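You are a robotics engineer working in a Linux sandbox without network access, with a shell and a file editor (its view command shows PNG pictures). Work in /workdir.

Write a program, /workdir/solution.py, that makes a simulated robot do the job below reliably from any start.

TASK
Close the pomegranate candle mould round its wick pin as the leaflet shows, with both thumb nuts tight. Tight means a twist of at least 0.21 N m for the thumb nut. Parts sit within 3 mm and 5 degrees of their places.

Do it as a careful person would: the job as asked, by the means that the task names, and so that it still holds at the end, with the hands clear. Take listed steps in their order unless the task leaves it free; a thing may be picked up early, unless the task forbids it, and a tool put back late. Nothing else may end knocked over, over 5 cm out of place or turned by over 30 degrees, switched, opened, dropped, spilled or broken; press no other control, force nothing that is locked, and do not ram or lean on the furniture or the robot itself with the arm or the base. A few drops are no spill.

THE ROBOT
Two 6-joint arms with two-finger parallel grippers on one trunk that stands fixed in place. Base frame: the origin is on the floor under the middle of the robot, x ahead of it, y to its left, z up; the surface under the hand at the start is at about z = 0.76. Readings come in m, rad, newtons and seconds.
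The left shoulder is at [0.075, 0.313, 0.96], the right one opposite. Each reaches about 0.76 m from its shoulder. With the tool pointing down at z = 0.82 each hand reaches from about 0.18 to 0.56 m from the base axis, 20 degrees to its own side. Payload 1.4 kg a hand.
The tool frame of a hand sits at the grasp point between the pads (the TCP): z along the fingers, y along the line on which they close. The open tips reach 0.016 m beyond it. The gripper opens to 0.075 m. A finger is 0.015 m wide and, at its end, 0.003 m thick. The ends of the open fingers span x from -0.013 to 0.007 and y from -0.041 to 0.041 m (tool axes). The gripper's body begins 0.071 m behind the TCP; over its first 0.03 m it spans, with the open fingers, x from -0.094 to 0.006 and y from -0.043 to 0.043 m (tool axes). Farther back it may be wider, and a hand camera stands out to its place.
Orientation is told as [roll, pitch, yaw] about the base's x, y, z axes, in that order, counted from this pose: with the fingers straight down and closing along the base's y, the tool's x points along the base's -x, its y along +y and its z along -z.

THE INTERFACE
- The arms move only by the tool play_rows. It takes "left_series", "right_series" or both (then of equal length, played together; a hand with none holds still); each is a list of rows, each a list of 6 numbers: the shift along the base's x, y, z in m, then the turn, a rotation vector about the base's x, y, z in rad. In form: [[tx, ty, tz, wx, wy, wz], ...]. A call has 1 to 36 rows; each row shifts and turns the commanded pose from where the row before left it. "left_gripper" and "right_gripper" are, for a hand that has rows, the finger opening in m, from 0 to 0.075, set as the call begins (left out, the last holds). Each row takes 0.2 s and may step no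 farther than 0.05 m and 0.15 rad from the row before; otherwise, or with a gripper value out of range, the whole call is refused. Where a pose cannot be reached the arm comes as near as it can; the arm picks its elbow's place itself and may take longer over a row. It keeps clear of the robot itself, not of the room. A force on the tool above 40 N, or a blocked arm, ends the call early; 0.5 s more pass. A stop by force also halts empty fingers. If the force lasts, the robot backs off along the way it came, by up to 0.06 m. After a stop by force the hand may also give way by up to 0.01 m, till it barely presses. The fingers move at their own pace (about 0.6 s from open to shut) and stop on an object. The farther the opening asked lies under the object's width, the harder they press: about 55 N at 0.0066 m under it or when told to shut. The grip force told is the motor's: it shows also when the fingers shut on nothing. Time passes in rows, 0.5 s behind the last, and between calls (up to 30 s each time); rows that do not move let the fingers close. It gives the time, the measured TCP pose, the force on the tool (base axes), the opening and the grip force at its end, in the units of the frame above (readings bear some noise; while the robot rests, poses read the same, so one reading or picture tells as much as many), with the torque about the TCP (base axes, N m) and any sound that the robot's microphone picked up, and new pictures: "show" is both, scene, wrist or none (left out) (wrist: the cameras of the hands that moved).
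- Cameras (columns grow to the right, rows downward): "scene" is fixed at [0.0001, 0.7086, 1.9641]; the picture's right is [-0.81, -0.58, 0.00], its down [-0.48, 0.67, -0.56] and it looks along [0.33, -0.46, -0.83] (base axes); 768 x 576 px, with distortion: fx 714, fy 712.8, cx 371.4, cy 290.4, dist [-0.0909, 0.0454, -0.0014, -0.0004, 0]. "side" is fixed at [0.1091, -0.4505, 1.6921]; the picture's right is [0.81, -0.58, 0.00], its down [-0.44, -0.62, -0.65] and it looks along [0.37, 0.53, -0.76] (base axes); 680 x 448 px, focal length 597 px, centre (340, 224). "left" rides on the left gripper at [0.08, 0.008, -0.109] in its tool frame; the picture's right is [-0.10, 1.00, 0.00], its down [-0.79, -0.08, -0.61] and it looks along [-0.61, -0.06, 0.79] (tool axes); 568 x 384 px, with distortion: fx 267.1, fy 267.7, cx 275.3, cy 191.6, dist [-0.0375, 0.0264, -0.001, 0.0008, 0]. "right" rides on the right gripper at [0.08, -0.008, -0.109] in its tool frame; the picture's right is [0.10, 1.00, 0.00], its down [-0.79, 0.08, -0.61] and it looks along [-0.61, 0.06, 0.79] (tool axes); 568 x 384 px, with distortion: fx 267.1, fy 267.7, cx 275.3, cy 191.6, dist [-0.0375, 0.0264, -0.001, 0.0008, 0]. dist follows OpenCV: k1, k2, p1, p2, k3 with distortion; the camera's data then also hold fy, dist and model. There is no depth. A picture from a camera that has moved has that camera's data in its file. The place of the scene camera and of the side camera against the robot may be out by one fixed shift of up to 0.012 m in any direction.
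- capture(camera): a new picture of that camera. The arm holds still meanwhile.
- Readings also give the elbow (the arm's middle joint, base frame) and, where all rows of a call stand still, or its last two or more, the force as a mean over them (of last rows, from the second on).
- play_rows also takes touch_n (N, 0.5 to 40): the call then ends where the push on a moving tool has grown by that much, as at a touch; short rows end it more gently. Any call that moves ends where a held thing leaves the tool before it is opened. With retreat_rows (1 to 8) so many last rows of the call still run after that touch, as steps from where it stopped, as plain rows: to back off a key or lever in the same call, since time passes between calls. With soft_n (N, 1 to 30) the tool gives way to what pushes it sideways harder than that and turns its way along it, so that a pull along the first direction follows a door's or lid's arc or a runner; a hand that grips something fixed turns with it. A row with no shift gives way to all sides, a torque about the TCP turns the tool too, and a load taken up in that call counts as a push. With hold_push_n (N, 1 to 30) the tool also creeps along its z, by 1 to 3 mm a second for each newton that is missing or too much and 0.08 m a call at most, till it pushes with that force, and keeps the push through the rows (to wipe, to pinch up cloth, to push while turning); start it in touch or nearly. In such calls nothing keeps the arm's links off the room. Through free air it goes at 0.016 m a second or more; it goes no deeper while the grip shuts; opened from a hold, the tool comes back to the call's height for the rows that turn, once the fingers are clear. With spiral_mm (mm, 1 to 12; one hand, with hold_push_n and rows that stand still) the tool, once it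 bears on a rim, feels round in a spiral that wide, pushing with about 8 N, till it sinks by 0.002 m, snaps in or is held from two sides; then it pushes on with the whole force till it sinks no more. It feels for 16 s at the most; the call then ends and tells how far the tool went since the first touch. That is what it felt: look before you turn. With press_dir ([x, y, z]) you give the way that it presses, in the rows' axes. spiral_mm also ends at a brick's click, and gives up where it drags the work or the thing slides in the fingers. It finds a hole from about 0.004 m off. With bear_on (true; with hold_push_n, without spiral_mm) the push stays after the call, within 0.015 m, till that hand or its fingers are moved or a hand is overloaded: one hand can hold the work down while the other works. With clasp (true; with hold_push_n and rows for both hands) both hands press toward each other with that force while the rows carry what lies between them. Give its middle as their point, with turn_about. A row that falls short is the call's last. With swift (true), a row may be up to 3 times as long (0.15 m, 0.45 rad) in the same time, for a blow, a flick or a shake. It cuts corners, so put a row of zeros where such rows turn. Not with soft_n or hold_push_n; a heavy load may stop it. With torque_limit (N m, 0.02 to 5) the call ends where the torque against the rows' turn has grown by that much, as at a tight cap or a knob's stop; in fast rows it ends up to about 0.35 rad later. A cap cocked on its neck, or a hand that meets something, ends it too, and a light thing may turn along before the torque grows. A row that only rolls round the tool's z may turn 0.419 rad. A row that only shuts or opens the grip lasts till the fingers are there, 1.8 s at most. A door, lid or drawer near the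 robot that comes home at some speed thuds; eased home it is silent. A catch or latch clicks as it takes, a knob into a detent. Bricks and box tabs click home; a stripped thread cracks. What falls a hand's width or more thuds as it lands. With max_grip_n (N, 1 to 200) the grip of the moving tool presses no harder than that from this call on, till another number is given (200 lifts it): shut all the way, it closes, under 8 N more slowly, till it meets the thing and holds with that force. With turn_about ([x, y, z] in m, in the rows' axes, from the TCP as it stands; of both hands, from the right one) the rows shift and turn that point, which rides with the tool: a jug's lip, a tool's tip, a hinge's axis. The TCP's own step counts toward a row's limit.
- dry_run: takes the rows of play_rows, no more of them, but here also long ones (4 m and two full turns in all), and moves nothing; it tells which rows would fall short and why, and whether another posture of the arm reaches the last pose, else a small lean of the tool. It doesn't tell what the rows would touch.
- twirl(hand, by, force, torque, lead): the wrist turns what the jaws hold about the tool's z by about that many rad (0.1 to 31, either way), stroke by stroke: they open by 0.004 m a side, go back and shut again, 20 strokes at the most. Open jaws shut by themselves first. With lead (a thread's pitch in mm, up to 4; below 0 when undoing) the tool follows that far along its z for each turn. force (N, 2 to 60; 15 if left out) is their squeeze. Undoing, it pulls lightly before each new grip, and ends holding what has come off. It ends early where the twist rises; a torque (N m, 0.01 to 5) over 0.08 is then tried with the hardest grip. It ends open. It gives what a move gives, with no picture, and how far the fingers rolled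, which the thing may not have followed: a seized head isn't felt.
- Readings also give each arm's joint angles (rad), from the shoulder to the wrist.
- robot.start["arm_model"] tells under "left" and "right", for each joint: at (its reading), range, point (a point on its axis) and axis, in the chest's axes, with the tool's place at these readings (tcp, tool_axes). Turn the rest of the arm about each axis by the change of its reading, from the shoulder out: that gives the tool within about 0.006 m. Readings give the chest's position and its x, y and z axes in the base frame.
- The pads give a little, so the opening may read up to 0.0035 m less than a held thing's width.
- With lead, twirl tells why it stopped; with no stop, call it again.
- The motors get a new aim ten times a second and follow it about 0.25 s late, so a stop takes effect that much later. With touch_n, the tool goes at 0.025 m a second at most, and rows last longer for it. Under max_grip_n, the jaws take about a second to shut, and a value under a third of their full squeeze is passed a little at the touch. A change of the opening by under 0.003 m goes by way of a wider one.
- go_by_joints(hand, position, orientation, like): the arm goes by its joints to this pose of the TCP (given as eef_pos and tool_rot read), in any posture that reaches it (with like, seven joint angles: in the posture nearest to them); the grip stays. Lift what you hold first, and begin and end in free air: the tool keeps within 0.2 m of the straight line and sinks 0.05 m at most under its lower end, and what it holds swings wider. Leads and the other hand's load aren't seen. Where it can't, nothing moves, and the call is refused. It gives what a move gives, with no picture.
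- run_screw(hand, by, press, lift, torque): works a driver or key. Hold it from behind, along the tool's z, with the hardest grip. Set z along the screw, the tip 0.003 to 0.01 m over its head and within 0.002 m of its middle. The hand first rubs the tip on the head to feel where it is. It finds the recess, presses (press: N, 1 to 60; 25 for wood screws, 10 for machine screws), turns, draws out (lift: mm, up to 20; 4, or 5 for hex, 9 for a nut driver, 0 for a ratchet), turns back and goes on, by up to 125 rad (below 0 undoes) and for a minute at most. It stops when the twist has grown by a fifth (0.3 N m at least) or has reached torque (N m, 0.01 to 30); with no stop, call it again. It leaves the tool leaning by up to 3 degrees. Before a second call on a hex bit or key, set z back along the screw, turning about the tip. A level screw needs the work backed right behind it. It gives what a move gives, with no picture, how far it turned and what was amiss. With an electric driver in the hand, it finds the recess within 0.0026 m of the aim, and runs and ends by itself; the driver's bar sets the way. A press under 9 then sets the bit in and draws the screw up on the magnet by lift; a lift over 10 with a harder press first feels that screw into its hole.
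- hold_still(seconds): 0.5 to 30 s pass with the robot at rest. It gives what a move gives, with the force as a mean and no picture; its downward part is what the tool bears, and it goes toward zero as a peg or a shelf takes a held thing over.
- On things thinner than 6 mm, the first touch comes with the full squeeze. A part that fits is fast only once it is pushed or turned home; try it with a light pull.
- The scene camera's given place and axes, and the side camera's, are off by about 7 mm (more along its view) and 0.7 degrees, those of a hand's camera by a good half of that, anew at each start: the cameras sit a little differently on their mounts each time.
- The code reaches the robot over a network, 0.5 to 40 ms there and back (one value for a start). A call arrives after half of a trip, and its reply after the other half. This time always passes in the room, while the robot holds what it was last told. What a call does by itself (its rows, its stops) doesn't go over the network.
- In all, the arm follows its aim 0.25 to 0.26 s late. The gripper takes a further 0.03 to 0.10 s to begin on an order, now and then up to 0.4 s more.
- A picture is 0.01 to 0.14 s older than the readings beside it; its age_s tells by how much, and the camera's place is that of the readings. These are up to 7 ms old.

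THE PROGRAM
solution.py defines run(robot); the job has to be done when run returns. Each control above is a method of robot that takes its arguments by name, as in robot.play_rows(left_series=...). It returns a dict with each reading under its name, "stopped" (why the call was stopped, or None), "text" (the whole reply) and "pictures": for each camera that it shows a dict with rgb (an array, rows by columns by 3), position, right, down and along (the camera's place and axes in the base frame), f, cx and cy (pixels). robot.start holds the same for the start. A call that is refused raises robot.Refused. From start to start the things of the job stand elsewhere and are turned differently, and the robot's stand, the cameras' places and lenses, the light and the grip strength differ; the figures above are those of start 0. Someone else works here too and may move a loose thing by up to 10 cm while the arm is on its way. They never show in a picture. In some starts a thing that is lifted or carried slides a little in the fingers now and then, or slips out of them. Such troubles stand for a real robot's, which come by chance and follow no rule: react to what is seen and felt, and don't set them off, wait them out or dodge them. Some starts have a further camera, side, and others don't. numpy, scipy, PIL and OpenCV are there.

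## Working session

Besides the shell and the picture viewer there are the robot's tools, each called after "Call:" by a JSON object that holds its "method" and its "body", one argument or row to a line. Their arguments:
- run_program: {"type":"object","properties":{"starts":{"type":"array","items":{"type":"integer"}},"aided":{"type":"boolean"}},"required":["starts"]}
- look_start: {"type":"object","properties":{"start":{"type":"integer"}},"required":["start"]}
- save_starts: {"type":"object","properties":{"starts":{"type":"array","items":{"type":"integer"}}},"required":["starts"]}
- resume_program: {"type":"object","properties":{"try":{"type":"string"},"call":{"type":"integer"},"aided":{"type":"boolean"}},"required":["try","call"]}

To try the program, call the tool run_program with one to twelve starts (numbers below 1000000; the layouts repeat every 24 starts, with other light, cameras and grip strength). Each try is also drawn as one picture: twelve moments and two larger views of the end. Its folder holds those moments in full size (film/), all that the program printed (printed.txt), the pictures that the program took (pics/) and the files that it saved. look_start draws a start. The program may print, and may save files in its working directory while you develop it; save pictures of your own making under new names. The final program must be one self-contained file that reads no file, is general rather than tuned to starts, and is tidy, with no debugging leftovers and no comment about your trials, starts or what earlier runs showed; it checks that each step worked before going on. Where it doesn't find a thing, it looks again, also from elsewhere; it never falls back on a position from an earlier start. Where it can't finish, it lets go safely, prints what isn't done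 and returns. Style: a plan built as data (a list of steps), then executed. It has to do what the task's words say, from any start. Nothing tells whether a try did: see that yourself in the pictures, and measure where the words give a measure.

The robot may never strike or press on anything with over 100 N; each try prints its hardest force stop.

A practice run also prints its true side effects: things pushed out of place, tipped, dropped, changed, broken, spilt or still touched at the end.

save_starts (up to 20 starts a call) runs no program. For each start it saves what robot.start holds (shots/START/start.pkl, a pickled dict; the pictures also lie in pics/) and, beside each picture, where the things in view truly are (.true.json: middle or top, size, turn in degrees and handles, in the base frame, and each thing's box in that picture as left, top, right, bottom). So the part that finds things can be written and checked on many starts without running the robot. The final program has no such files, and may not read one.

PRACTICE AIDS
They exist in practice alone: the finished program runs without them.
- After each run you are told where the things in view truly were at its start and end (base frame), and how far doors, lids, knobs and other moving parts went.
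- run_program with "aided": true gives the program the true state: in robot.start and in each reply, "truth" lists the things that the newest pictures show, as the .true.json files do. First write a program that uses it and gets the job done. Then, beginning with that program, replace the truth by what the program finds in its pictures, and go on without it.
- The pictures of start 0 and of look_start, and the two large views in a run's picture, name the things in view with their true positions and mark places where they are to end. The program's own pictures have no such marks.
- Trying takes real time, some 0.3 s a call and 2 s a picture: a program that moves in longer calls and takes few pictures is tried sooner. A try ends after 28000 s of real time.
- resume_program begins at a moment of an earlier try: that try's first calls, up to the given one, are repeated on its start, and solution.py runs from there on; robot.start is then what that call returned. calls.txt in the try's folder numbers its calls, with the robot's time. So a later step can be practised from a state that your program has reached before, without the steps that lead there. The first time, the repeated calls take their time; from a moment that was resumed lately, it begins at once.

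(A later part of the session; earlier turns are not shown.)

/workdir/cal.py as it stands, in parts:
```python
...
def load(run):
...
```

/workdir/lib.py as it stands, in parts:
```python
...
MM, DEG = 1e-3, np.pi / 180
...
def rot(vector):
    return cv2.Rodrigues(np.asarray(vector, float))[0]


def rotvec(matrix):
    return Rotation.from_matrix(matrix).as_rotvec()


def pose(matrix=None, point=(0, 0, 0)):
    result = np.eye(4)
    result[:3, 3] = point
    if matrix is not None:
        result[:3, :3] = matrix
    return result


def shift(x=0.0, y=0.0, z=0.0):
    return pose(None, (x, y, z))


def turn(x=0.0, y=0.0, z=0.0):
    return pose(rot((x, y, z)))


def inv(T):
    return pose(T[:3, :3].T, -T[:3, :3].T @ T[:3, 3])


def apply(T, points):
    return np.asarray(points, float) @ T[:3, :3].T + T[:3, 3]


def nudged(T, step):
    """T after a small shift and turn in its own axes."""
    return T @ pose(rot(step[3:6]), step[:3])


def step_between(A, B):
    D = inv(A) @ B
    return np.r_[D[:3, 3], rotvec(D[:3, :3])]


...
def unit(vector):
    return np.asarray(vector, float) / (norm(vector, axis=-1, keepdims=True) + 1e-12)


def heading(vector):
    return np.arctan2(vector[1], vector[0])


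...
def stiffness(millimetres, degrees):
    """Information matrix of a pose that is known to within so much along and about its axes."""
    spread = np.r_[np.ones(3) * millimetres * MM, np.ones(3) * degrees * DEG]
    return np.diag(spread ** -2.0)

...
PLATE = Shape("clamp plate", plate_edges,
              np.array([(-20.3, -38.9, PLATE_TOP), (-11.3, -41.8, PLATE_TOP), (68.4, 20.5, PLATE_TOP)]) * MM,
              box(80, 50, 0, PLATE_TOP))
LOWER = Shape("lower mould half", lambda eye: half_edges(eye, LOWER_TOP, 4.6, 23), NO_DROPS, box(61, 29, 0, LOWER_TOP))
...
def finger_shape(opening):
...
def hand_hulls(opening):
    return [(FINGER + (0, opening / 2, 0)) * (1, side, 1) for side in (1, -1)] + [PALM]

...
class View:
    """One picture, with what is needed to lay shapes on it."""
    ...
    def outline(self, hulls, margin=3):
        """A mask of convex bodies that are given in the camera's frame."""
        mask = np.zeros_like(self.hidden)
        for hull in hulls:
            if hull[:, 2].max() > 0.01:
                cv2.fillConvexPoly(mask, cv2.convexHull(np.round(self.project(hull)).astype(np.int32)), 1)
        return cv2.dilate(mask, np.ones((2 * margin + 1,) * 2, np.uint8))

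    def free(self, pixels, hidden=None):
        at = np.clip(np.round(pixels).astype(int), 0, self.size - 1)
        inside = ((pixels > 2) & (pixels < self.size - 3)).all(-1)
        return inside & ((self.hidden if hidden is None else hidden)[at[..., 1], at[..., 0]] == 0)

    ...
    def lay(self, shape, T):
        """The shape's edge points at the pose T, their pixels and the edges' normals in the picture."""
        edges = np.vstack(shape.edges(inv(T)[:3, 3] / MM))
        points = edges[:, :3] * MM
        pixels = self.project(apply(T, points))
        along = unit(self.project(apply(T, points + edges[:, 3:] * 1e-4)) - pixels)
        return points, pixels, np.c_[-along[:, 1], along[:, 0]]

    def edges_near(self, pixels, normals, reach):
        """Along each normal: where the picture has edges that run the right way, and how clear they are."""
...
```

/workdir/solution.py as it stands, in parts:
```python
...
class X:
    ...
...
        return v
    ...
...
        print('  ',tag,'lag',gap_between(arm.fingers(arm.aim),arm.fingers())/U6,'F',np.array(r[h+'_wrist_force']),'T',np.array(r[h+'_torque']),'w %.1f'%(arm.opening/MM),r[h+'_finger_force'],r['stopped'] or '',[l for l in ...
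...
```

View /workdir/start0/pics/000_scene.png

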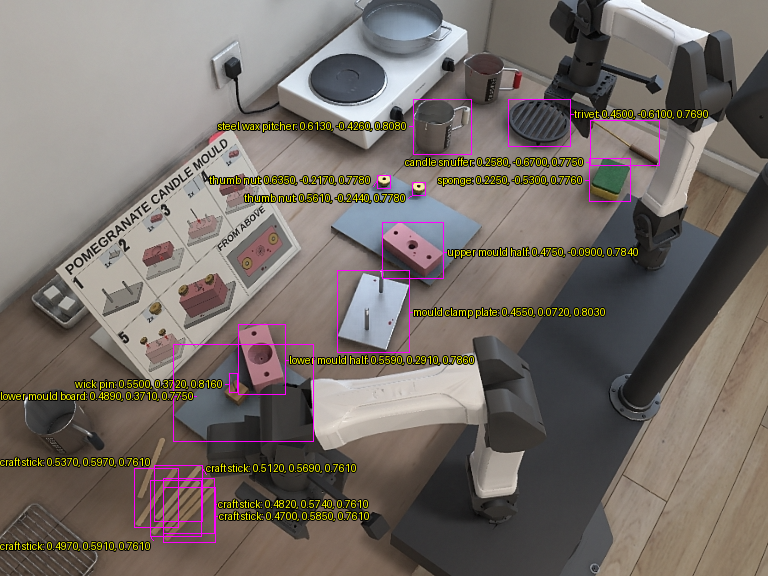

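```bash
cd /workdir && cat > src/40_arm.py <<'EOF'


# ---------------------------------------------------------------- the arms

JOINTS = [0, 1, 3, 4, 5, 6]
OPEN = 0.075
SAG = np.array([0, 3.8, 1.5, 10, 11.5, 0]) * DEG  # how far each joint gives, per metre of the hand's lever
WEIGHT_AT = (-0.03, 0, -0.11)
# What the readings don't tell: joint offsets, a shift of the arm, the hand's mount, and a rest that changes with the posture.
WANDER = np.r_[[0.5 * MM] * 3, [0.2 * DEG] * 3]
ARM_SPREAD = np.r_[np.array([1.5, 1.5, 1.5, 3, 2]) * DEG, [15 * MM] * 3, [3 * MM] * 3, np.array([0.5, 0.5, 2]) * DEG, WANDER]


class Setback(Exception):
    """A step did not work out."""


def hand_pose(point, yaw, pitch):
    """Fingers down at the point and leaning ahead by the pitch; the camera is behind them, seen along the yaw."""
    return shift(*point) @ turn(z=yaw) @ turn(y=np.pi - pitch)


def gap_between(A, B):
    """Shift and turn from A to B in the base's axes, as a row takes them."""
    return np.r_[B[:3, 3] - A[:3, 3], rotvec(B[:3, :3] @ A[:3, :3].T)]


class Arm:
    """One arm: its kinematics, corrected by what its camera has shown, and its moves."""

    def __init__(self, robot, side):
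        self.robot, self.side = robot, side
        model = robot.start["arm_model"][side]
        chest = pose(np.array(robot.start["chest axes"]).T, robot.start["chest position"])
        self.zero = np.array(model["at"])[JOINTS]
        self.limits = np.array(model["range"])[JOINTS].T + [[0.04], [-0.04]]
        self.points = apply(chest, np.array(model["point"])[JOINTS])
        self.axes = unit(np.array(model["axis"])[JOINTS] @ chest[:3, :3].T)
        self.home = chest @ pose(Rotation.from_matrix(np.array(model["tool_axes"]).T).as_matrix(), model["tcp"])
        self.errors = np.zeros(len(ARM_SPREAD))
        self.load, self.in_hand = None, None
        self.read(robot.start)
        self.aim = self.seen_from = self.joints
        self.lens = inv(self.chain(self.joints)[0]) @ View(robot.start["pictures"][side]).camera

    def nudge(self, step):
        self.errors = self.errors + step

    def chain(self, joints):
        """The tool's pose as the robot reckons it, and its Jacobian."""
        T, axes, points = np.eye(4), np.zeros((6, 3)), np.zeros((6, 3))
        for i, angle in enumerate(joints - self.zero):
            axes[i], points[i] = T[:3, :3] @ self.axes[i], apply(T, self.points[i])
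            R = rot(self.axes[i] * angle)
            T = T @ pose(R, self.points[i] - R @ self.points[i])
        T = T @ self.home
        return T, np.c_[np.cross(axes, T[:3, 3] - points), axes].T

    def fingers(self, joints=None, errors=None):
        """Where the fingers truly are at these readings."""
        joints = self.joints if joints is None else joints
        errors = self.errors if errors is None else errors
        T, J = self.chain(joints)
        weight = T[:3, :3] @ WEIGHT_AT
        lever = J[2] + J[3] * weight[1] - J[4] * weight[0]
        T = self.chain(joints + np.r_[errors[:5], 0] - SAG * lever)[0]
        return shift(*errors[5:8]) @ nudged(T, errors[8:14] + errors[14:])

    def bearing(self, point):
        return heading(np.asarray(point)[:2] - self.points[0, :2])

    def converge(self, place, target, joints):
        for _ in range(25):
            gap = gap_between(place(joints), target)
            if np.abs(gap).max() < 2e-5:
                break
            J = self.chain(joints)[1]
            step = np.linalg.solve(J.T @ J + 1e-5 * np.eye(6), J.T @ gap)
            joints = joints + step * min(1, 0.5 / np.abs(step).max())
            joints[2] = max(joints[2], 0.12)
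        return joints, np.abs(gap).max() < 1e-3

    def solve(self, target, near=None):
        """The readings at which the fingers truly have this pose; None where it is out of reach."""
        if near is None:
            near = np.array([self.zero[0] + self.axes[0, 2] * (self.bearing(target[:3, 3]) - self.bearing(self.home[:3, 3])),
                             0.7, 1.1, 1.2, 1.57, 0])
            near[5] = heading((inv(self.chain(near)[0]) @ target)[:2, 0]) * np.sign(self.axes[5] @ self.home[:3, 2])
        joints, found = self.converge(self.fingers, target, near)
        return joints if found and (joints > self.limits[0]).all() and (joints < self.limits[1]).all() else None

    def read(self, reply):
        side = self.side
        self.reply = reply
        self.reading = pose(Rotation.from_euler("xyz", reply[side + "_tool_rot"]).as_matrix(), reply[side + "_eef_pos"]) @ turn(y=np.pi)
        self.joints = self.converge(lambda q: self.chain(q)[0], self.reading, np.array(reply[side + "_joint angles"])[JOINTS])[0]
        self.opening = reply[side + "_grip_width"]

    def play(self, rows, opening=None, **options):
        """Plays the rows, and tells whether they all ran."""
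        if opening is not None:
            options[self.side + "_gripper"] = float(opening)
        for first in range(0, len(rows), 36):
            options[self.side + "_series"] = np.array(rows[first:first + 36], float).tolist()
            self.read(self.robot.play_rows(**options))
            if self.reply["stopped"]:
                self.aim = self.joints
                return False
        return True

    def follow(self, path, pace=0.02, swing=0.1, **options):
        """Through a list of joint readings, at no more than the pace (m) and the swing (rad) a row."""
        rows, before = [], self.chain(self.aim)[0]
        for self.aim in path:
            after = self.chain(self.aim)[0]
            gap = gap_between(before, after)
            count = int(max(norm(gap[:3]) / pace, norm(gap[3:]) / swing)) + 1
            rows, before = rows + [gap / count] * count, after
        return self.play(rows, **options)

    def line(self, *targets, **options):
        """Straight from pose to pose."""
        path = [self.aim]
        for target in targets:
            path.append(self.solve(target, path[-1]))
            if path[-1] is None:
                raise Setback(f"the {self.side} hand can't reach there")
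        return self.follow(path[1:], **options)

    def settle(self, within=0.4 * MM, tries=5):
        """In free air: makes up for what the soft joints lag behind their aim."""
        for _ in range(tries):
            gap = gap_between(self.reading, self.chain(self.aim)[0])
            if norm(gap[:3]) < within and norm(gap[3:]) < within / 0.08:
                return
            count = int(max(norm(gap[:3]) / 0.02, norm(gap[3:]) / 0.1)) + 1
            self.play([0.8 * gap / count] * count + [np.zeros(6)])

    def grip(self, opening, force=200):
        self.play([np.zeros(6)] * 2, opening, max_grip_n=force)

    def lifted(self, joints, height):
        """The posture with the fingers raised to the height, as nearly as the wrist allows."""
        T = self.fingers(joints)
        return np.clip(self.converge(self.fingers, shift(z=max(height - T[2, 3], 0)) @ T, joints)[0], *self.limits)

    def travel(self, target, height=0.0, **options):
        """By the joints to the pose, not lower than the height on the way."""
        goal = self.solve(target)
        if goal is None:
            raise Setback(f"the {self.side} hand can't reach there")
        stops, path = [self.aim, self.lifted(self.aim, height), self.lifted(goal, height), goal], []
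        for a, b in zip(stops, stops[1:]):
            if np.abs(b - a).max() > 1e-3:
                path += list(np.linspace(a, b, int(np.abs(b - a).max() / 0.1) + 2)[1:])
        if path and not self.follow(path, 0.035, 0.14, **options):
            raise Setback(f"the {self.side} hand was stopped on its way")

    def look(self):
        """A picture from this hand, with the hand itself marked as hiding what is behind it."""
        self.read(self.robot.capture(camera=self.side))
        view = View(self.reply["pictures"][self.side])
        view.camera = self.fingers() @ self.lens
        view.hidden = view.outline([apply(inv(self.lens), hull) for hull in hand_hulls(self.opening)])
        return view

    def find_fingers(self):
        """Measures where the camera sits against the fingers."""
        view = self.look()
        fit = view.fit(finger_shape(self.opening), inv(self.lens), stiffness(5, 0.05), 12, np.zeros_like(view.hidden))
        self.lens = inv(fit.pose)
        return fit
EOF
cat > src/50_belief.py <<'EOF'


# ---------------------------------------------------------------- what is known

FIT_NOISE = np.diag(np.r_[[0.2 * MM] * 3, [0.15 * DEG] * 3] ** 2)


class Thing:
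    def __init__(self, shape, place=None):
        self.shape, self.name, self.pose = shape, shape.name, place

    def nudge(self, step):
        self.pose = nudged(self.pose, step)


class Belief:
    """A Kalman filter over the arms' hidden errors and the things' poses."""

    def __init__(self):
        self.slots, self.cov = {}, np.zeros((0, 0))

    def reset(self, owner, spread):
        if owner not in self.slots:
            self.slots[owner] = len(self.cov) + np.arange(len(spread))
            self.cov = np.pad(self.cov, (0, len(spread)))
        slot = self.slots[owner]
        self.cov[slot], self.cov[:, slot] = 0, 0
        self.cov[slot, slot] = np.square(spread)

    def loosen(self, owner, spread):
        self.cov[self.slots[owner], self.slots[owner]] += np.square(spread)

    def forget_posture(self, arm):
        """The part of an arm's error that goes with its posture fades as it moves on."""
        kept = np.exp(-norm(arm.joints - arm.seen_from) / 1.0)
        slot = self.slots[arm][-6:]
        self.cov[slot] *= kept
        self.cov[:, slot] *= kept
        self.cov[slot, slot] += (1 - kept ** 2) * WANDER ** 2
        arm.errors[-6:] *= kept
        arm.seen_from = arm.joints

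    def expect(self, arm, thing):
        """The thing's pose in the hand's camera, and how that changes with the state."""
        def in_camera(errors):
            return inv(arm.fingers(None, errors) @ arm.lens) @ thing.pose
        T, H = in_camera(arm.errors), np.zeros((6, len(self.cov)))
        H[:, self.slots[arm]] = np.array([step_between(T, in_camera(arm.errors + 1e-5 * e)) / 1e-5 for e in np.eye(len(arm.errors))]).T
        H[:, self.slots[thing]] = np.eye(6)
        return T, H

    def correct(self, arm, thing, fit):
        info = np.linalg.solve(np.eye(6) + fit.info @ FIT_NOISE, fit.info)
        total = np.zeros(len(self.cov))
        for _ in range(3):
            T, H = self.expect(arm, thing)
            gain = self.cov @ H.T @ np.linalg.solve(np.eye(6) + info @ H @ self.cov @ H.T, info)
            step = gain @ (step_between(T, fit.pose) + H @ total) - total
            total += step
            for owner, slot in self.slots.items():
                owner.nudge(step[slot])
        self.cov -= gain @ H @ self.cov
        self.cov = (self.cov + self.cov.T) / 2
EOF
cat build.sh; cat > xb.py <<'EOF'

# ---- dev helpers
import pickle
np.set_printoptions(precision=2,suppress=True,linewidth=200)
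U6=np.r_[[MM]*3,[DEG]*3]
def overlay(v,items,s=2):
    im=cv2.resize(v.rgb,None,fx=s,fy=s,interpolation=cv2.INTER_CUBIC)
    c,_=cv2.findContours(cv2.resize(v.hidden,None,fx=s,fy=s,interpolation=0),cv2.RETR_LIST,cv2.CHAIN_APPROX_SIMPLE); cv2.drawContours(im,c,-1,(0,90,255),1)
    for sh,T in items:
        P,u,n=v.lay(sh,T)
        for q in u[v.free(u)]: cv2.circle(im,tuple(((q+.5)*s).astype(int)),1,(0,255,0),-1)
    return im[::-1,::-1]
CNT=[0]
def snap(v,items,tag):
    CNT[0]+=1; cv2.imwrite(f'o{CNT[0]:02d}_{tag}.jpg',overlay(v,items)[...,::-1])
def tpose(t): return shift(*t['centre'][:2],t['centre'][2]-t['size'][2]/2)@turn(z=t['yaw']*DEG)
def robust_fit(v,sh,guess,hidden=None):
    best=[]
    for roll in (-3,0,3):
      for ax in (-6,-4,-2,0,2,4,6):
        for ay in (-6,-4,-2,0,2,4,6):
          T=turn(ax*DEG,ay*DEG,roll*DEG)@guess
          P,u,nn=v.lay(sh,T); m=v.free(u)
          if m.sum()<20: continue
          t,c=v.edges_near(u[m][::3],nn[m][::3],6); best.append(((c*np.exp(-t*t/18)).max(1).mean(),T))
    best.sort(key=lambda a:-a[0])
    f=max([v.fit(sh,T,stiffness(10,3),10) for sc,T in best[:8]],key=lambda f:f.match)
    return v.fit(sh,f.pose,stiffness(30,10),2)
def aimed(arm,point,yaw,pitch,dist):
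    T=hand_pose((0,0,0),yaw,pitch)
    return shift(*(point-apply(T,np.array([0.08,0,-0.109])+dist*np.array([-0.4,0,0.917]))))@T
class X:
    def __init__(s,robot):
        s.robot=robot; s.b=Belief(); s.A={h:Arm(robot,h) for h in('left','right')}
        for a in s.A.values(): s.b.reset(a,ARM_SPREAD)
        s.tt={}
        for t in robot.start['truth']: s.tt.setdefault(t['name'],[]).append(t)
    def thing(s,shape,name,i=0):
        t=Thing(shape,tpose(s.tt[name][i])); s.b.reset(t,np.array([3,3,1,.05,.05,2])*U6 if shape is PLATE else np.array([20,20,10,5,5,10])*U6); return t
    def see(s,arm,things,wide=False,tag='',v=None):
        v=v or arm.look(); s.b.forget_posture(arm); items=[]
        if arm.load:
            f=v.fit(arm.load.shape,inv(arm.lens)@arm.in_hand,stiffness(2,2),6); new=arm.lens@f.pose
            print('   held m%.2f'%f.match,step_between(arm.in_hand,new)/U6); arm.in_hand=new; items.append((arm.load.shape,f.pose))
            hid=v.hidden|v.outline([apply(f.pose,arm.load.shape.hull)])
        else: hid=v.hidden
        for t in things:
            T,H=s.b.expect(arm,t)
            f=robust_fit(v,t.shape,T) if wide else v.fit(t.shape,T,np.linalg.inv(4*H@s.b.cov@H.T+FIT_NOISE*9),6,hid)
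            f=v.fit(t.shape,f.pose,stiffness(3,2),2,hid)
            before=t.pose
            if f.match>.4: s.b.correct(arm,t,f)
            print('  see',arm.side[0],t.name[:5],tag,'m%.2f s%.2f'%(f.match,f.seen),step_between(T,f.pose)/U6,'post',step_between(T,s.b.expect(arm,t)[0])/U6); items.append((t.shape,f.pose))
        if tag: snap(v,items,tag)
        return v
    def calibrate(s,arm,plate):
        c=apply(plate.pose,(0,0,.03)); az=arm.bearing(c); sg=1 if arm.side=='left' else -1
        for i,(dy,pitch,dist) in enumerate([(0,.15,.24),(-.9,.1,.2),(.9,.1,.2),(.4,.45,.22),(-.4,0,.18)]):
            for extra in np.arange(0,.6,.1):
                T=aimed(arm,c,az+dy*sg,pitch+extra,dist); T[2,3]=max(T[2,3],.9)
                if arm.solve(T) is not None: break
            arm.travel(T,.92)
            if i==0: print('fingers',arm.find_fingers().match)
            s.see(arm,[plate],wide=i<2)
        print('errors',arm.errors/np.r_[[DEG]*5,[MM]*3,U6,U6])
    def state(s,arm,tag=''):
        r=arm.reply; h=arm.side
        print('  ',tag,'lag',gap_between(arm.fingers(arm.aim),arm.fingers())/U6,'F',np.array(r[h+'_wrist_force']),'T',np.array(r[h+'_torque']),'w %.1f'%(arm.opening/MM),r[h+'_finger_force'],r['stopped'] or '',[l for l in r['text'].split('\n') if 'sound' in l.lower() or 'hear' in l.lower()])
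    def truth(s,*names):
        r=s.robot.capture(camera='scene'); r=r['truth']+s.robot.capture(camera='left')['truth']; seen=set()
        for t in r:
            k=(t['name'],tuple(t['centre']))
            if any(n in t['name'] for n in names) and k not in seen: seen.add(k); print('   T',t['name'],t['centre'],t.get('yaw'),t.get('tilt'))
EOF
cat > x1.py <<'EOF'
def run(robot):
    x=X(robot); L=x.A['left']; R=x.A['right']
    plate=x.thing(PLATE,'mould clamp plate'); low=x.thing(LOWER,'lower mould half')
    x.calibrate(L,plate)
    best=None
    for pitch in (0,.1,.2,.3,.4,.5):
        for f1 in (0,np.pi):
            G=hand_pose((0,0,.022),f1,pitch)
            for f2 in (0,np.pi):
                P=shift(z=.012)@turn(z=f2)
                if best is None and all(L.solve(T) is not None for T in (low.pose@G,shift(z=.07)@low.pose@G,plate.pose@P@G,shift(z=.11)@plate.pose@P@G)): best=(G,P); print(pitch,f1,f2)
    G,P=best
    L.travel(shift(z=.07)@low.pose@G,.92); x.see(L,[low],True,'low')
    L.line(shift(z=.04)@low.pose@G); L.settle(); x.see(L,[low],tag='low')
    L.line(low.pose@G); L.settle(); x.state(L,'at'); L.grip(0); x.state(L,'shut')
    L.load=low; L.in_hand=inv(L.fingers())@low.pose
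    L.line(shift(z=.05)@low.pose@G); x.state(L,'up'); x.see(L,[],tag='held')
    def at(dx=0,dy=0,dz=0): return plate.pose@P@shift(dx,dy,dz)@inv(L.in_hand)
    fw=np.sign((inv(L.in_hand))[0,0])*-1
    L.travel(at(.02*fw,.065,.095),.92); x.see(L,[plate],tag='a')
    L.line(at(.02*fw,-.065,.095)); x.see(L,[plate],tag='b')
    L.line(at(dz=.08)); x.state(L,'hover'); L.settle(); x.state(L,'hover'); x.see(L,[plate],tag='c')
    L.line(at(dz=.077)); L.settle(.3*MM); x.state(L,'hover')
    for dz in (.074,.072,.07,.068,.066,.062):
        L.line(at(dz=dz),pace=.002); x.state(L,'dz%.0f'%(dz/MM))
    x.see(L,[plate],tag='d')
    if L.fingers()[2,3]-L.fingers(L.aim)[2,3]<.004:
        for dz in (.05,.03,.01,0.002,-.002,-.005):
            L.line(at(dz=dz),pace=.004); x.state(L,'dz%.0f'%(dz/MM))
        x.see(L,[plate],tag='e')
        L.grip(OPEN); L.load=None; L.line(shift(z=.1)@L.fingers())
    x.truth('mould half','plate')
EOF
sh build.sh; cat lib.py xb.py x1.py > solution.py
```

```text
#!/bin/bash
cd /workdir; cat src/[0-9]*.py > lib.py
```

Call:
{"method": "run_program", "body": {
  "starts": [3],
  "aided": true
}}

```text
start 3: the program crashed; ended at 5 s after 2 calls; force stops 0; side effects: none; picture: runs/007_start3/film.png
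truly, at the start (base frame, m): mould clamp plate middle [0.455, 0.069, 0.803], turned -92.0 degrees; lower mould half middle [0.406, 0.265, 0.786], turned -16.0 degrees; wick pin middle [0.573, 0.321, 0.816], turned -77.0 degrees; upper mould half middle [0.482, -0.105, 0.784], turned -56.0 degrees; thumb nut middle [0.574, -0.287, 0.778], turned 34.0 degrees; thumb nut middle [0.507, -0.228, 0.778], turned -101.0 degrees; sponge middle [0.225, -0.58, 0.776]; craft stick middle [0.47, 0.535, 0.761], turned -92.0 degrees; craft stick middle [0.483, 0.524, 0.761], turned -92.0 degrees; craft stick middle [0.497, 0.541, 0.761], turned -90.0 degrees; craft stick middle [0.512, 0.519, 0.761], turned -88.0 degrees; trivet middle [0.45, -0.66, 0.769], turned -85.0 degrees; candle snuffer middle [0.257, -0.72, 0.775], turned 174.0 degrees; craft stick middle [0.537, 0.547, 0.761], turned -81.0 degrees; lower mould board middle [0.514, 0.306, 0.775], turned -77.0 degrees; steel wax pitcher middle [0.613, -0.476, 0.808], turned 60.0 degrees
truly, at the end (base frame, m): mould clamp plate middle [0.455, 0.069, 0.803], turned -92.0 degrees; lower mould half middle [0.406, 0.265, 0.786], turned -16.0 degrees; wick pin middle [0.573, 0.321, 0.816], turned -77.0 degrees; upper mould half middle [0.482, -0.105, 0.784], turned -56.0 degrees; thumb nut middle [0.574, -0.287, 0.778], turned 34.0 degrees; thumb nut middle [0.507, -0.228, 0.778], turned -101.0 degrees; sponge middle [0.225, -0.58, 0.776]; lower mould board middle [0.514, 0.306, 0.775], turned -77.0 degrees; upper mould board middle [0.513, -0.211, 0.764], turned -103.0 degrees; trivet middle [0.45, -0.66, 0.769], turned -85.0 degrees; mould leaflet middle [0.794, 0.096, 0.893], turned -89.0 degrees; candle snuffer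 middle [0.257, -0.72, 0.775], turned 174.0 degrees; steel wax pitcher middle [0.613, -0.476, 0.808], turned 60.0 degrees
Traceback (most recent call last):
  File "solution.py", line 621, in run
    x.calibrate(L,plate)
    ~~~~~~~~~~~^^^^^^^^^
  File "solution.py", line 607, in calibrate
    if i==0: print('fingers',arm.find_fingers().match)
                             ~~~~~~~~~~~~~~~~^^
  File "solution.py", line 478, in find_fingers
    view = self.look()
  File "solution.py", line 470, in look
    self.read(self.robot.capture(camera=self.side))
    ~~~~~~~~~^^^^^^^^^^^^^^^^^^^^^^^^^^^^^^^^^^^^^^
  File "solution.py", line 404, in read
    self.reading = pose(Rotation.from_euler("xyz", reply[side + "_tool_rot"]).as_matrix(), reply[side + "_eef_pos"]) @ turn(y=np.pi)
                                                   ~~~~~^^^^^^^^^^^^^^^^^^^^
KeyError: 'left_tool_rot'
```

```bash
cd /workdir && python3 - <<'EOF'
import re
s=open('src/40_arm.py').read()
s=s.replace('        self.read(self.robot.capture(camera=self.side))\n','        self.play([np.zeros(6)], show="wrist")\n')
open('src/40_arm.py','w').write(s)
EOF
sh build.sh; cat lib.py xb.py x1.py > solution.py
```

```text
(no output)
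```

Call:
{"method": "run_program", "body": {
  "starts": [3],
  "aided": true
}}

```text
start 3: the program crashed; ended at 43 s after 29 calls; force stops 0; side effects: mould lower is still touched; picture: runs/008_start3/film.png
truly, at the start (base frame, m): mould clamp plate middle [0.455, 0.069, 0.803], turned -92.0 degrees; lower mould half middle [0.406, 0.265, 0.786], turned -16.0 degrees; wick pin middle [0.573, 0.321, 0.816], turned -77.0 degrees; upper mould half middle [0.482, -0.105, 0.784], turned -56.0 degrees; thumb nut middle [0.574, -0.287, 0.778], turned 34.0 degrees; thumb nut middle [0.507, -0.228, 0.778], turned -101.0 degrees; sponge middle [0.225, -0.58, 0.776]; craft stick middle [0.47, 0.535, 0.761], turned -92.0 degrees; craft stick middle [0.483, 0.524, 0.761], turned -92.0 degrees; craft stick middle [0.497, 0.541, 0.761], turned -90.0 degrees; craft stick middle [0.512, 0.519, 0.761], turned -88.0 degrees; trivet middle [0.45, -0.66, 0.769], turned -85.0 degrees; candle snuffer middle [0.257, -0.72, 0.775], turned 174.0 degrees; craft stick middle [0.537, 0.547, 0.761], turned -81.0 degrees; lower mould board middle [0.514, 0.306, 0.775], turned -77.0 degrees; steel wax pitcher middle [0.613, -0.476, 0.808], turned 60.0 degrees
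truly, at the end (base frame, m): mould clamp plate middle [0.455, 0.069, 0.803], turned -92.0 degrees; lower mould half middle [0.408, 0.265, 0.835], turned -16.0 degrees; wick pin middle [0.573, 0.321, 0.816], turned -77.0 degrees; upper mould half middle [0.482, -0.105, 0.784], turned -56.0 degrees; thumb nut middle [0.574, -0.287, 0.778], turned 34.0 degrees; thumb nut middle [0.507, -0.228, 0.778], turned -101.0 degrees; lower mould board middle [0.514, 0.306, 0.775], turned -77.0 degrees; sponge middle [0.225, -0.58, 0.776]; craft stick middle [0.483, 0.524, 0.761], turned -92.0 degrees; craft stick middle [0.512, 0.519, 0.761], turned -88.0 degrees; craft stick middle [0.47, 0.535, 0.761], turned -92.0 degrees; craft stick middle [0.497, 0.541, 0.761], turned -90.0 degrees; craft stick middle [0.582, 0.515, 0.761], turned -66.0 degrees; craft stick middle [0.537, 0.547, 0.761], turned -81.0 degrees; trivet middle [0.45, -0.66, 0.769], turned -85.0 degrees; candle snuffer middle [0.257, -0.72, 0.775], turned 174.0 degrees
fingers 0.7177640683683114
  see l clamp  m0.74 s0.98 [  0.95  -4.08 -12.23  -0.73   0.35   2.49] post [  0.95  -4.08 -12.22  -0.73   0.35   2.47]
  see l clamp  m0.81 s0.90 [ 1.33 -1.98 -1.09  0.24  0.4  -0.3 ] post [ 1.26 -1.97 -0.94  0.2   0.33 -0.22]
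  see l clamp  m0.74 s1.00 [ 2.7   2.88  0.43  0.28 -0.21  0.17] post [ 2.66  2.85  0.39  0.28 -0.24  0.11]
  see l clamp  m0.78 s1.00 [ 2.39 -1.04  2.23  0.06 -0.08 -0.08] post [ 2.29 -0.94  2.14 -0.   -0.17 -0.1 ]
  see l clamp  m0.75 s0.90 [-1.08  0.16 -0.21 -0.22  0.05 -0.04] post [-1.02  0.15 -0.17 -0.1   0.09 -0.02]
errors [ 0.28 -1.88  0.25  1.31 -0.5   9.74  2.17  3.4   2.13  1.67  3.77 -0.27 -0.34  2.11 -0.2  -0.22 -0.02 -0.01 -0.09 -0.02]
0 0 0
  see l lower low m0.86 s1.00 [ 0.55  1.17 -0.05  0.33  0.13 -0.02] post [ 0.55  1.17 -0.06  0.32  0.13 -0.02]
  see l lower low m0.85 s1.00 [ 0.4  -0.78  0.33  0.16 -0.23 -0.08] post [ 0.3  -0.6   0.24  0.06 -0.14 -0.05]
   at lag [ 1.11 -0.8   0.02 -0.1  -0.09  0.05] F [-0.6  0.  -0.4] T [-0.03 -0.01  0.03] w 74.9 0.0  []
   shut lag [ 1.32 -0.59  0.01 -0.01 -0.17 -0.12] F [ 0.2 -0.3  0.6] T [ 0.08 -0.01  0.  ] w 58.1 55.5  []
   up lag [ 1.57 -0.56 -0.31 -0.06 -0.36 -0.12] F [ 1.2  0.4 -4.8] T [ 0.   -0.05 -0.01] w 58.1 55.8  []
   held m0.80 [ 0.39 -0.66 -0.37  0.23 -0.26 -0.05]
Traceback (most recent call last):
  File "solution.py", line 637, in run
    L.travel(at(.02*fw,.065,.095),.92); x.see(L,[plate],tag='a')
    ~~~~~~~~^^^^^^^^^^^^^^^^^^^^^^^^^^
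  File "solution.py", line 460, in travel
    raise Setback(f"the {self.side} hand can't reach there")
<run_path>.Setback: the left hand can't reach there
```

```bash
cd /workdir && python3 - <<'EOF'
s=open('src/40_arm.py').read()
s=s.replace('''    def lifted(self, joints, height):
        """The posture with the fingers raised to the height, as nearly as the wrist allows."""
        T = self.fingers(joints)
        return np.clip(self.converge(self.fingers, shift(z=max(height - T[2, 3], 0)) @ T, joints)[0], *self.limits)
''','''    def nearest(self, target, near):
        """The readings for the pose, as nearly as the joints' ranges allow."""
        return np.clip(self.converge(self.fingers, target, near)[0], *self.limits)

    def lifted(self, joints, height):
        T = self.fingers(joints)
        return self.nearest(shift(z=max(height - T[2, 3], 0)) @ T, joints)
''')
open('src/40_arm.py','w').write(s)
s=open('x1.py').read()
s=s.replace("L.travel(at(.02*fw,.065,.095),.92)","qq=L.solve(at(dz=.08)); L.travel(L.fingers(L.nearest(at(.02*fw,.065,.095),qq)*.9999+.0001*qq),.92)")
s=s.replace("L.line(at(.02*fw,-.065,.095))","L.follow([L.nearest(at(.02*fw,-.065,.095),qq)])")
s=s.replace("L.settle(); x.state(L,'hover'); x.see","x.settle(L); x.see").replace("L.settle(.3*MM); x.state(L,'hover')","x.settle(L)")
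open('x1.py','w').write(s)
s=open('xb.py').read()
s+='''    def settle(s,arm):
        for i in range(6):
            g=gap_between(arm.reading,arm.chain(arm.aim)[0]); print('    settle',g/U6,'q',(arm.aim-arm.joints)/DEG)
            if norm(g[:3])<.3*MM: break
            arm.play([.8*g,0*g])
'''
open('xb.py','w').write(s)
EOF
sh build.sh; cat lib.py xb.py x1.py > solution.py
```

```text
(no output)
```

Call:
{"method": "run_program", "body": {
  "starts": [3],
  "aided": true
}}

```text
start 3: the program ran to its end; ended at 84 s after 66 calls; force stops 0; side effects: none; picture: runs/009_start3/film.png
truly, at the start (base frame, m): mould clamp plate middle [0.455, 0.069, 0.803], turned -92.0 degrees; lower mould half middle [0.406, 0.265, 0.786], turned -16.0 degrees; wick pin middle [0.573, 0.321, 0.816], turned -77.0 degrees; upper mould half middle [0.482, -0.105, 0.784], turned -56.0 degrees; thumb nut middle [0.574, -0.287, 0.778], turned 34.0 degrees; thumb nut middle [0.507, -0.228, 0.778], turned -101.0 degrees; sponge middle [0.225, -0.58, 0.776]; craft stick middle [0.47, 0.535, 0.761], turned -92.0 degrees; craft stick middle [0.483, 0.524, 0.761], turned -92.0 degrees; craft stick middle [0.497, 0.541, 0.761], turned -90.0 degrees; craft stick middle [0.512, 0.519, 0.761], turned -88.0 degrees; trivet middle [0.45, -0.66, 0.769], turned -85.0 degrees; candle snuffer middle [0.257, -0.72, 0.775], turned 174.0 degrees; craft stick middle [0.537, 0.547, 0.761], turned -81.0 degrees; lower mould board middle [0.514, 0.306, 0.775], turned -77.0 degrees; steel wax pitcher middle [0.613, -0.476, 0.808], turned 60.0 degrees
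truly, at the end (base frame, m): mould clamp plate middle [0.455, 0.069, 0.803], turned -92.0 degrees; lower mould half middle [0.409, 0.265, 0.786], turned -15.0 degrees; wick pin middle [0.573, 0.321, 0.816], turned -77.0 degrees; upper mould half middle [0.482, -0.105, 0.784], turned -56.0 degrees; thumb nut middle [0.574, -0.287, 0.778], turned 34.0 degrees; thumb nut middle [0.507, -0.228, 0.778], turned -101.0 degrees; sponge middle [0.225, -0.58, 0.776]; lower mould board middle [0.514, 0.306, 0.775], turned -77.0 degrees; upper mould board middle [0.513, -0.211, 0.764], turned -103.0 degrees; mould leaflet middle [0.794, 0.096, 0.893], turned -89.0 degrees; trivet middle [0.45, -0.66, 0.769], turned -85.0 degrees; candle snuffer middle [0.257, -0.72, 0.775], turned 174.0 degrees; steel wax pitcher middle [0.613, -0.476, 0.808], turned 60.0 degrees
 0.1 ]
    settle [-1.17  0.55 -1.29  0.25  0.27 -0.01] q [0.04 0.11 0.12 0.14 0.05 0.03]
   held m0.19 [ 0.36 -1.22  1.09 -0.19 -0.28 -1.29]
  see l clamp c m0.86 s0.08 [ 0.54  0.22 -0.73  0.16 -0.22  0.73] post [ 0.54 -0.21 -0.13 -0.04 -0.09  0.11]
    settle [ 1.11 -0.2  -0.87 -0.15 -0.02  0.22] q [-0.1   0.23 -0.23 -0.11 -0.1   0.13]
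    settle [-0.49  0.5  -0.37 -0.03 -0.03 -0.07] q [-0.02 -0.25  0.52 -0.31 -0.02 -0.08]
    settle [-0.49  0.5  -0.27 -0.03 -0.03 -0.07] q [-0.02 -0.25  0.5  -0.29 -0.02 -0.08]
    settle [ 0.61 -0.1   1.33 -0.09 -0.14 -0.06] q [-0.03 -0.1  -0.14  0.07  0.   -0.09]
    settle [ 0.71 -0.9   2.23 -0.09 -0.14 -0.06] q [ 0.04  0.03 -0.56  0.37  0.01 -0.02]
    settle [-0.69  0.4  -0.27  0.09  0.14  0.04] q [ 0.   -0.01  0.08  0.1  -0.01  0.05]
   dz74 lag [-0.81  1.09  0.49  0.03  0.02  0.06] F [ 3.2 -1.   0. ] T [-0.01 -0.04 -0.01] w 0.0 39.7  []
   dz72 lag [-1.    0.79  0.6   0.03  0.02  0.06] F [ 1.9 -2.3  0.5] T [ 0.01 -0.01 -0.01] w 0.0 39.8  []
   dz70 lag [-0.71  1.    1.29 -0.03 -0.09  0.07] F [2.3 0.  0.4] T [0.04 0.01 0.  ] w 0.0 39.9  []
   dz68 lag [-1.69  1.2   0.63  0.14  0.01  0.06] F [-0.4  0.9 -1.9] T [ 0.03 -0.01  0.  ] w 0.0 39.8  []
   dz66 lag [-0.41  0.9   2.08 -0.09 -0.2   0.07] F [ 1.5 -0.9  0.3] T [ 0.02  0.04 -0.01] w 0.0 39.9  []
   dz62 lag [-0.6   1.18  2.58 -0.09 -0.2   0.07] F [-0.8  0.   0.7] T [0.01 0.03 0.03] w 0.0 39.5  []
   held m0.21 [-0.37 -1.26 -1.18  0.36 -0.56 -0.28]
  see l clamp d m0.00 s0.00 [ 0.  0.  0.  0.  0. -0.] post [ 0.  0.  0.  0.  0. -0.]
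   dz50 lag [-0.88  0.6   3.08 -0.43 -0.21 -0.22] F [-0.3 -0.4  0.6] T [ 0.    0.   -0.01] w 0.0 40.1  []
   dz30 lag [-0.62  0.06  4.15 -0.48 -0.16  0.07] F [-0.5  0.   0.8] T [0.   0.02 0.  ] w 0.0 39.5  []
   dz10 lag [-0.42  1.02  8.46  0.02 -0.06  0.06] F [ 0.6  0.  10.8] T [-0.56  0.01 -0.07] w 0.0 40.3  []
   dz2 lag [-0.34  2.3  13.97 -0.09 -0.12  0.17] F [-0.2  0.8 19.4] T [-0.94  0.08 -0.07] w 0.0 40.2  []
   dz-2 lag [-0.62  2.39 17.09  0.02 -0.07  0.17] F [-2.1  1.5 24. ] T [-1.18  0.06 -0.12] w 0.0 39.8  []
   dz-5 lag [-1.81  3.08 18.63  0.14  0.15  0.17] F [-2.5  2.4 27. ] T [-1.34  0.02 -0.2 ] w 0.0 40.0  []
   held m0.22 [ 0.68 -0.15  0.82  0.23  0.18 -0.12]
  see l clamp e m0.43 s0.22 [ 0.58 -0.25  0.89  0.02  0.22 -0.24] post [ 0.46 -0.06  0.29  0.    0.13 -0.04]
   T mould clamp plate [0.455, 0.069, 0.803] -92.0 0
   T lower mould half [0.409, 0.265, 0.786] -15.0 0
   T upper mould half [0.482, -0.105, 0.784] -56.0 0
```

```bash
cd /workdir && sed -n 8,30p runs/009_start3/printed.txt | cut -c1-200; sed -n 24,40p runs/009_start3/calls.txt | cut -c1-260
```

```text
0 0 0
  see l lower low m0.86 s1.00 [ 1.07  0.42 -0.32  0.26  0.13  0.19] post [ 1.07  0.42 -0.32  0.25  0.13  0.19]
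  see l lower low m0.85 s1.00 [-0.17 -0.44  0.13  0.17 -0.07 -0.11] post [-0.14 -0.34  0.1   0.08 -0.04 -0.07]
   at lag [-0.66  0.55 -0.45 -0.05 -0.17  0.14] F [ 2.   0.2 -0.9] T [-0.02  0.01 -0.02] w 74.9 0.1  []
   shut lag [ 0.    0.37  0.4  -0.01 -0.47  0.02] F [ 3.1 -1.2  0. ] T [0.05 0.1  0.02] w 57.8 56.5  []
   up lag [ 0.  0.  0.  0. -0. -0.] F [ 1.2 -0.8  1. ] T [-0.02  0.02 -0.03] w 0.0 39.7 stopped in row 3 (left hand): the held thing left the tool; the commanded pose is now the measured one []
   held m0.17 [ 2.08 -0.01 -1.41 -0.2   0.76  2.  ]
   held m0.13 [-1.11  0.45  1.34 -0.86 -0.11  1.45]
  see l clamp a m0.86 s0.19 [ 0.14  0.48 -1.56  0.25 -1.03  0.52] post [-0.01  0.45 -1.09  0.28 -0.18  0.17]
   held m0.07 [ 0.29  0.21  0.32 -0.74  0.81 -0.26]
  see l clamp b m0.75 s0.58 [-1.06  1.66  2.19 -0.11  0.1  -0.32] post [-0.87  1.73  1.54  0.18  0.08 -0.17]
   hover lag [ 0.95  0.46  2.44 -0.07 -0.33  0.23] F [-3.5  3.2 -0.2] T [ 0.02 -0.03  0.01] w 0.0 39.9  []
    settle [-0.97 -0.45 -2.49  0.08  0.34 -0.24] q [ 0.07  0.25  0.12 -0.05 -0.15 -0.15]
    settle [-0.47 -0.25 -0.99 -0.16  0.18  0.11] q [-0.03  0.04  0.13 -0.11 -0.23  0.1 ]
    settle [-0.47  0.25  0.21 -0.07 -0.23  0.01] q [ 0.04 -0.42  0.7  -0.51  0.08  0.04]
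    settle [ 1.93  0.35  2.61 -0.26 -0.56  0.25] q [-0.14 -0.37  0.05 -0.29  0.13  0.11]
    settle [0.33 0.25 0.61 0.18 0.04 0.12] q [-0.01  0.2  -0.48  0.41  0.13  0.1 ]
    settle [-1.17  0.55 -1.29  0.25  0.27 -0.01] q [0.04 0.11 0.12 0.14 0.05 0.03]
   held m0.19 [ 0.36 -1.22  1.09 -0.19 -0.28 -1.29]
  see l clamp c m0.86 s0.08 [ 0.54  0.22 -0.73  0.16 -0.22  0.73] post [ 0.54 -0.21 -0.13 -0.04 -0.09  0.11]
    settle [ 1.11 -0.2  -0.87 -0.15 -0.02  0.22] q [-0.1   0.23 -0.23 -0.11 -0.1   0.13]
    settle [-0.49  0.5  -0.37 -0.03 -0.03 -0.07] q [-0.02 -0.25  0.52 -0.31 -0.02 -0.08]
    settle [-0.49  0.5  -0.27 -0.03 -0.03 -0.07] q [-0.02 -0.25  0.5  -0.29 -0.02 -0.08]
24 37.8 s play_rows
25 38.8 s play_rows
26 39.7 s play_rows
27 40.8 s play_rows
28 42.9 s play_rows
29 43.7 s play_rows
30 47.3 s play_rows
31 48.0 s play_rows
32 49.8 s play_rows
33 50.5 s play_rows
34 52.0 s play_rows
35 52.9 s play_rows
36 53.8 s play_rows
37 54.8 s play_rows
38 55.7 s play_rows
39 56.6 s play_rows
40 57.6 s play_rows
```

View /workdir/runs/009_start3/film.png

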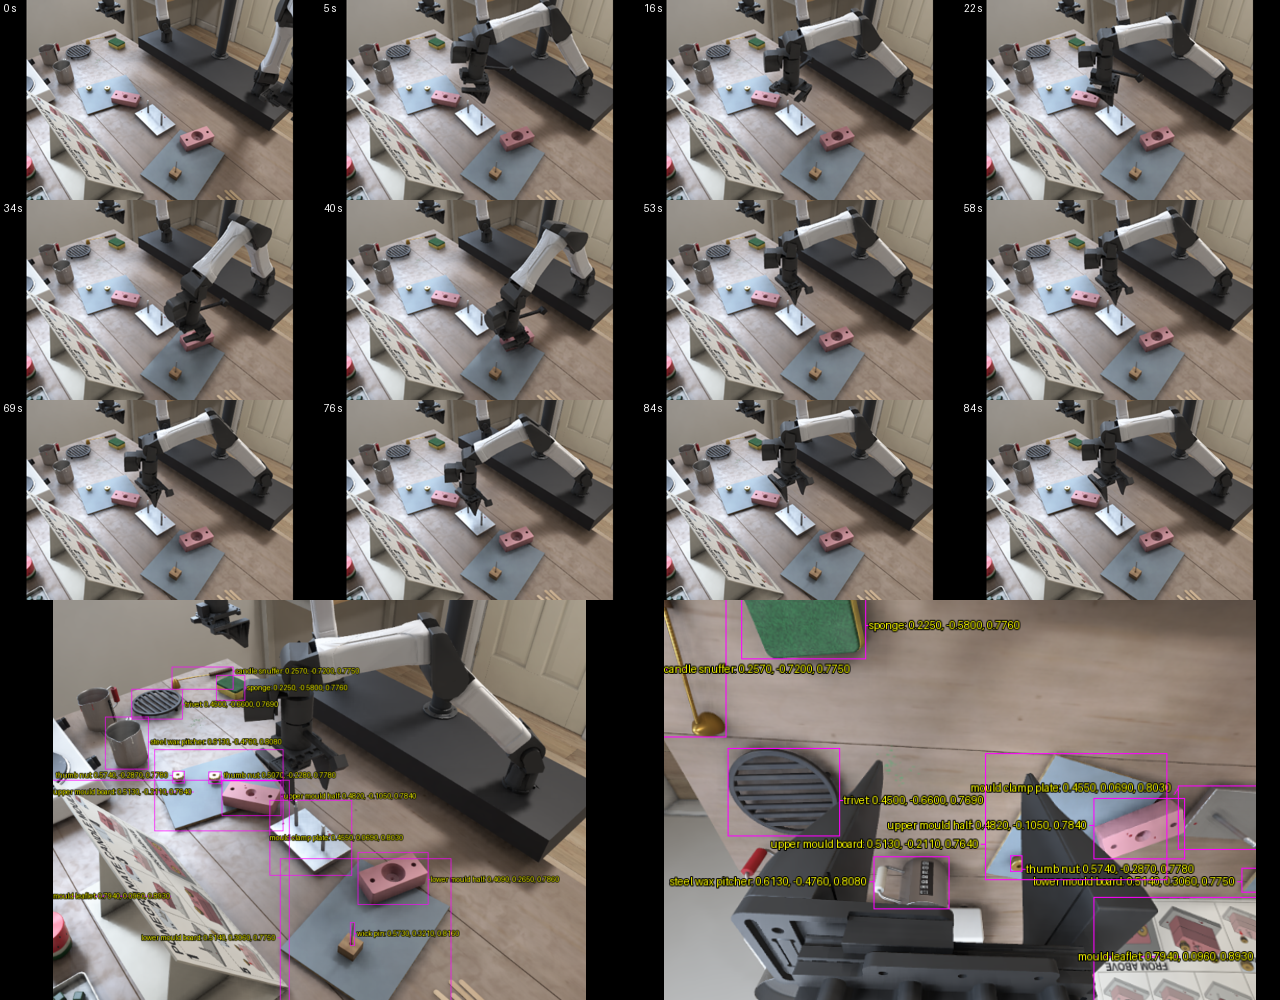

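```bash
cd /workdir && python3 - <<'EOF'
s=open('x1.py').read()
a=s.index("    L.travel(shift(z=.07)@low.pose@G,.92)"); b=s.index("    def at(")
s=s[:a]+'''    x.pick(L,low,G)
'''+s[b:]
s=s.replace("x.settle(L); x.see","L.settle(); x.see").replace("x.settle(L)","L.settle(.5*MM); x.state(L,'hover')").replace("x.state(L,'dz%.0f'%(dz/MM))\n        x.see","x.state(L,'dz%.0f'%(dz/MM))\n            if L.fingers()[2,3]-L.fingers(L.aim)[2,3]>.007: break\n        x.see")
open('x1.py','w').write(s)
s=open('xb.py').read()
s+='''    def pick(s,L,low,G,opening=OPEN,force=200,wide=True):
        for i in range(3):
            L.load=None
            L.travel(shift(z=.07)@low.pose@G,.92 if i==0 else 0,opening=opening); s.see(L,[low],wide,'pick')
            L.line(shift(z=.04)@low.pose@G); s.see(L,[low],tag='pick')
            L.line(low.pose@G); L.settle(MM,2); L.grip(0,force); s.state(L,'shut')
            L.load=low; L.in_hand=inv(L.fingers())@low.pose
            if L.line(shift(z=.01)@low.pose@G,pace=.005) and L.line(shift(z=.07)@low.pose@G,pace=.01): break
            s.state(L,'LOST'); s.b.loosen(low,5*U6); L.grip(opening)
        s.see(L,[],tag='held')
'''
open('xb.py','w').write(s)
EOF
sh build.sh; cat lib.py xb.py x1.py > solution.py
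```

```text
(no output)
```

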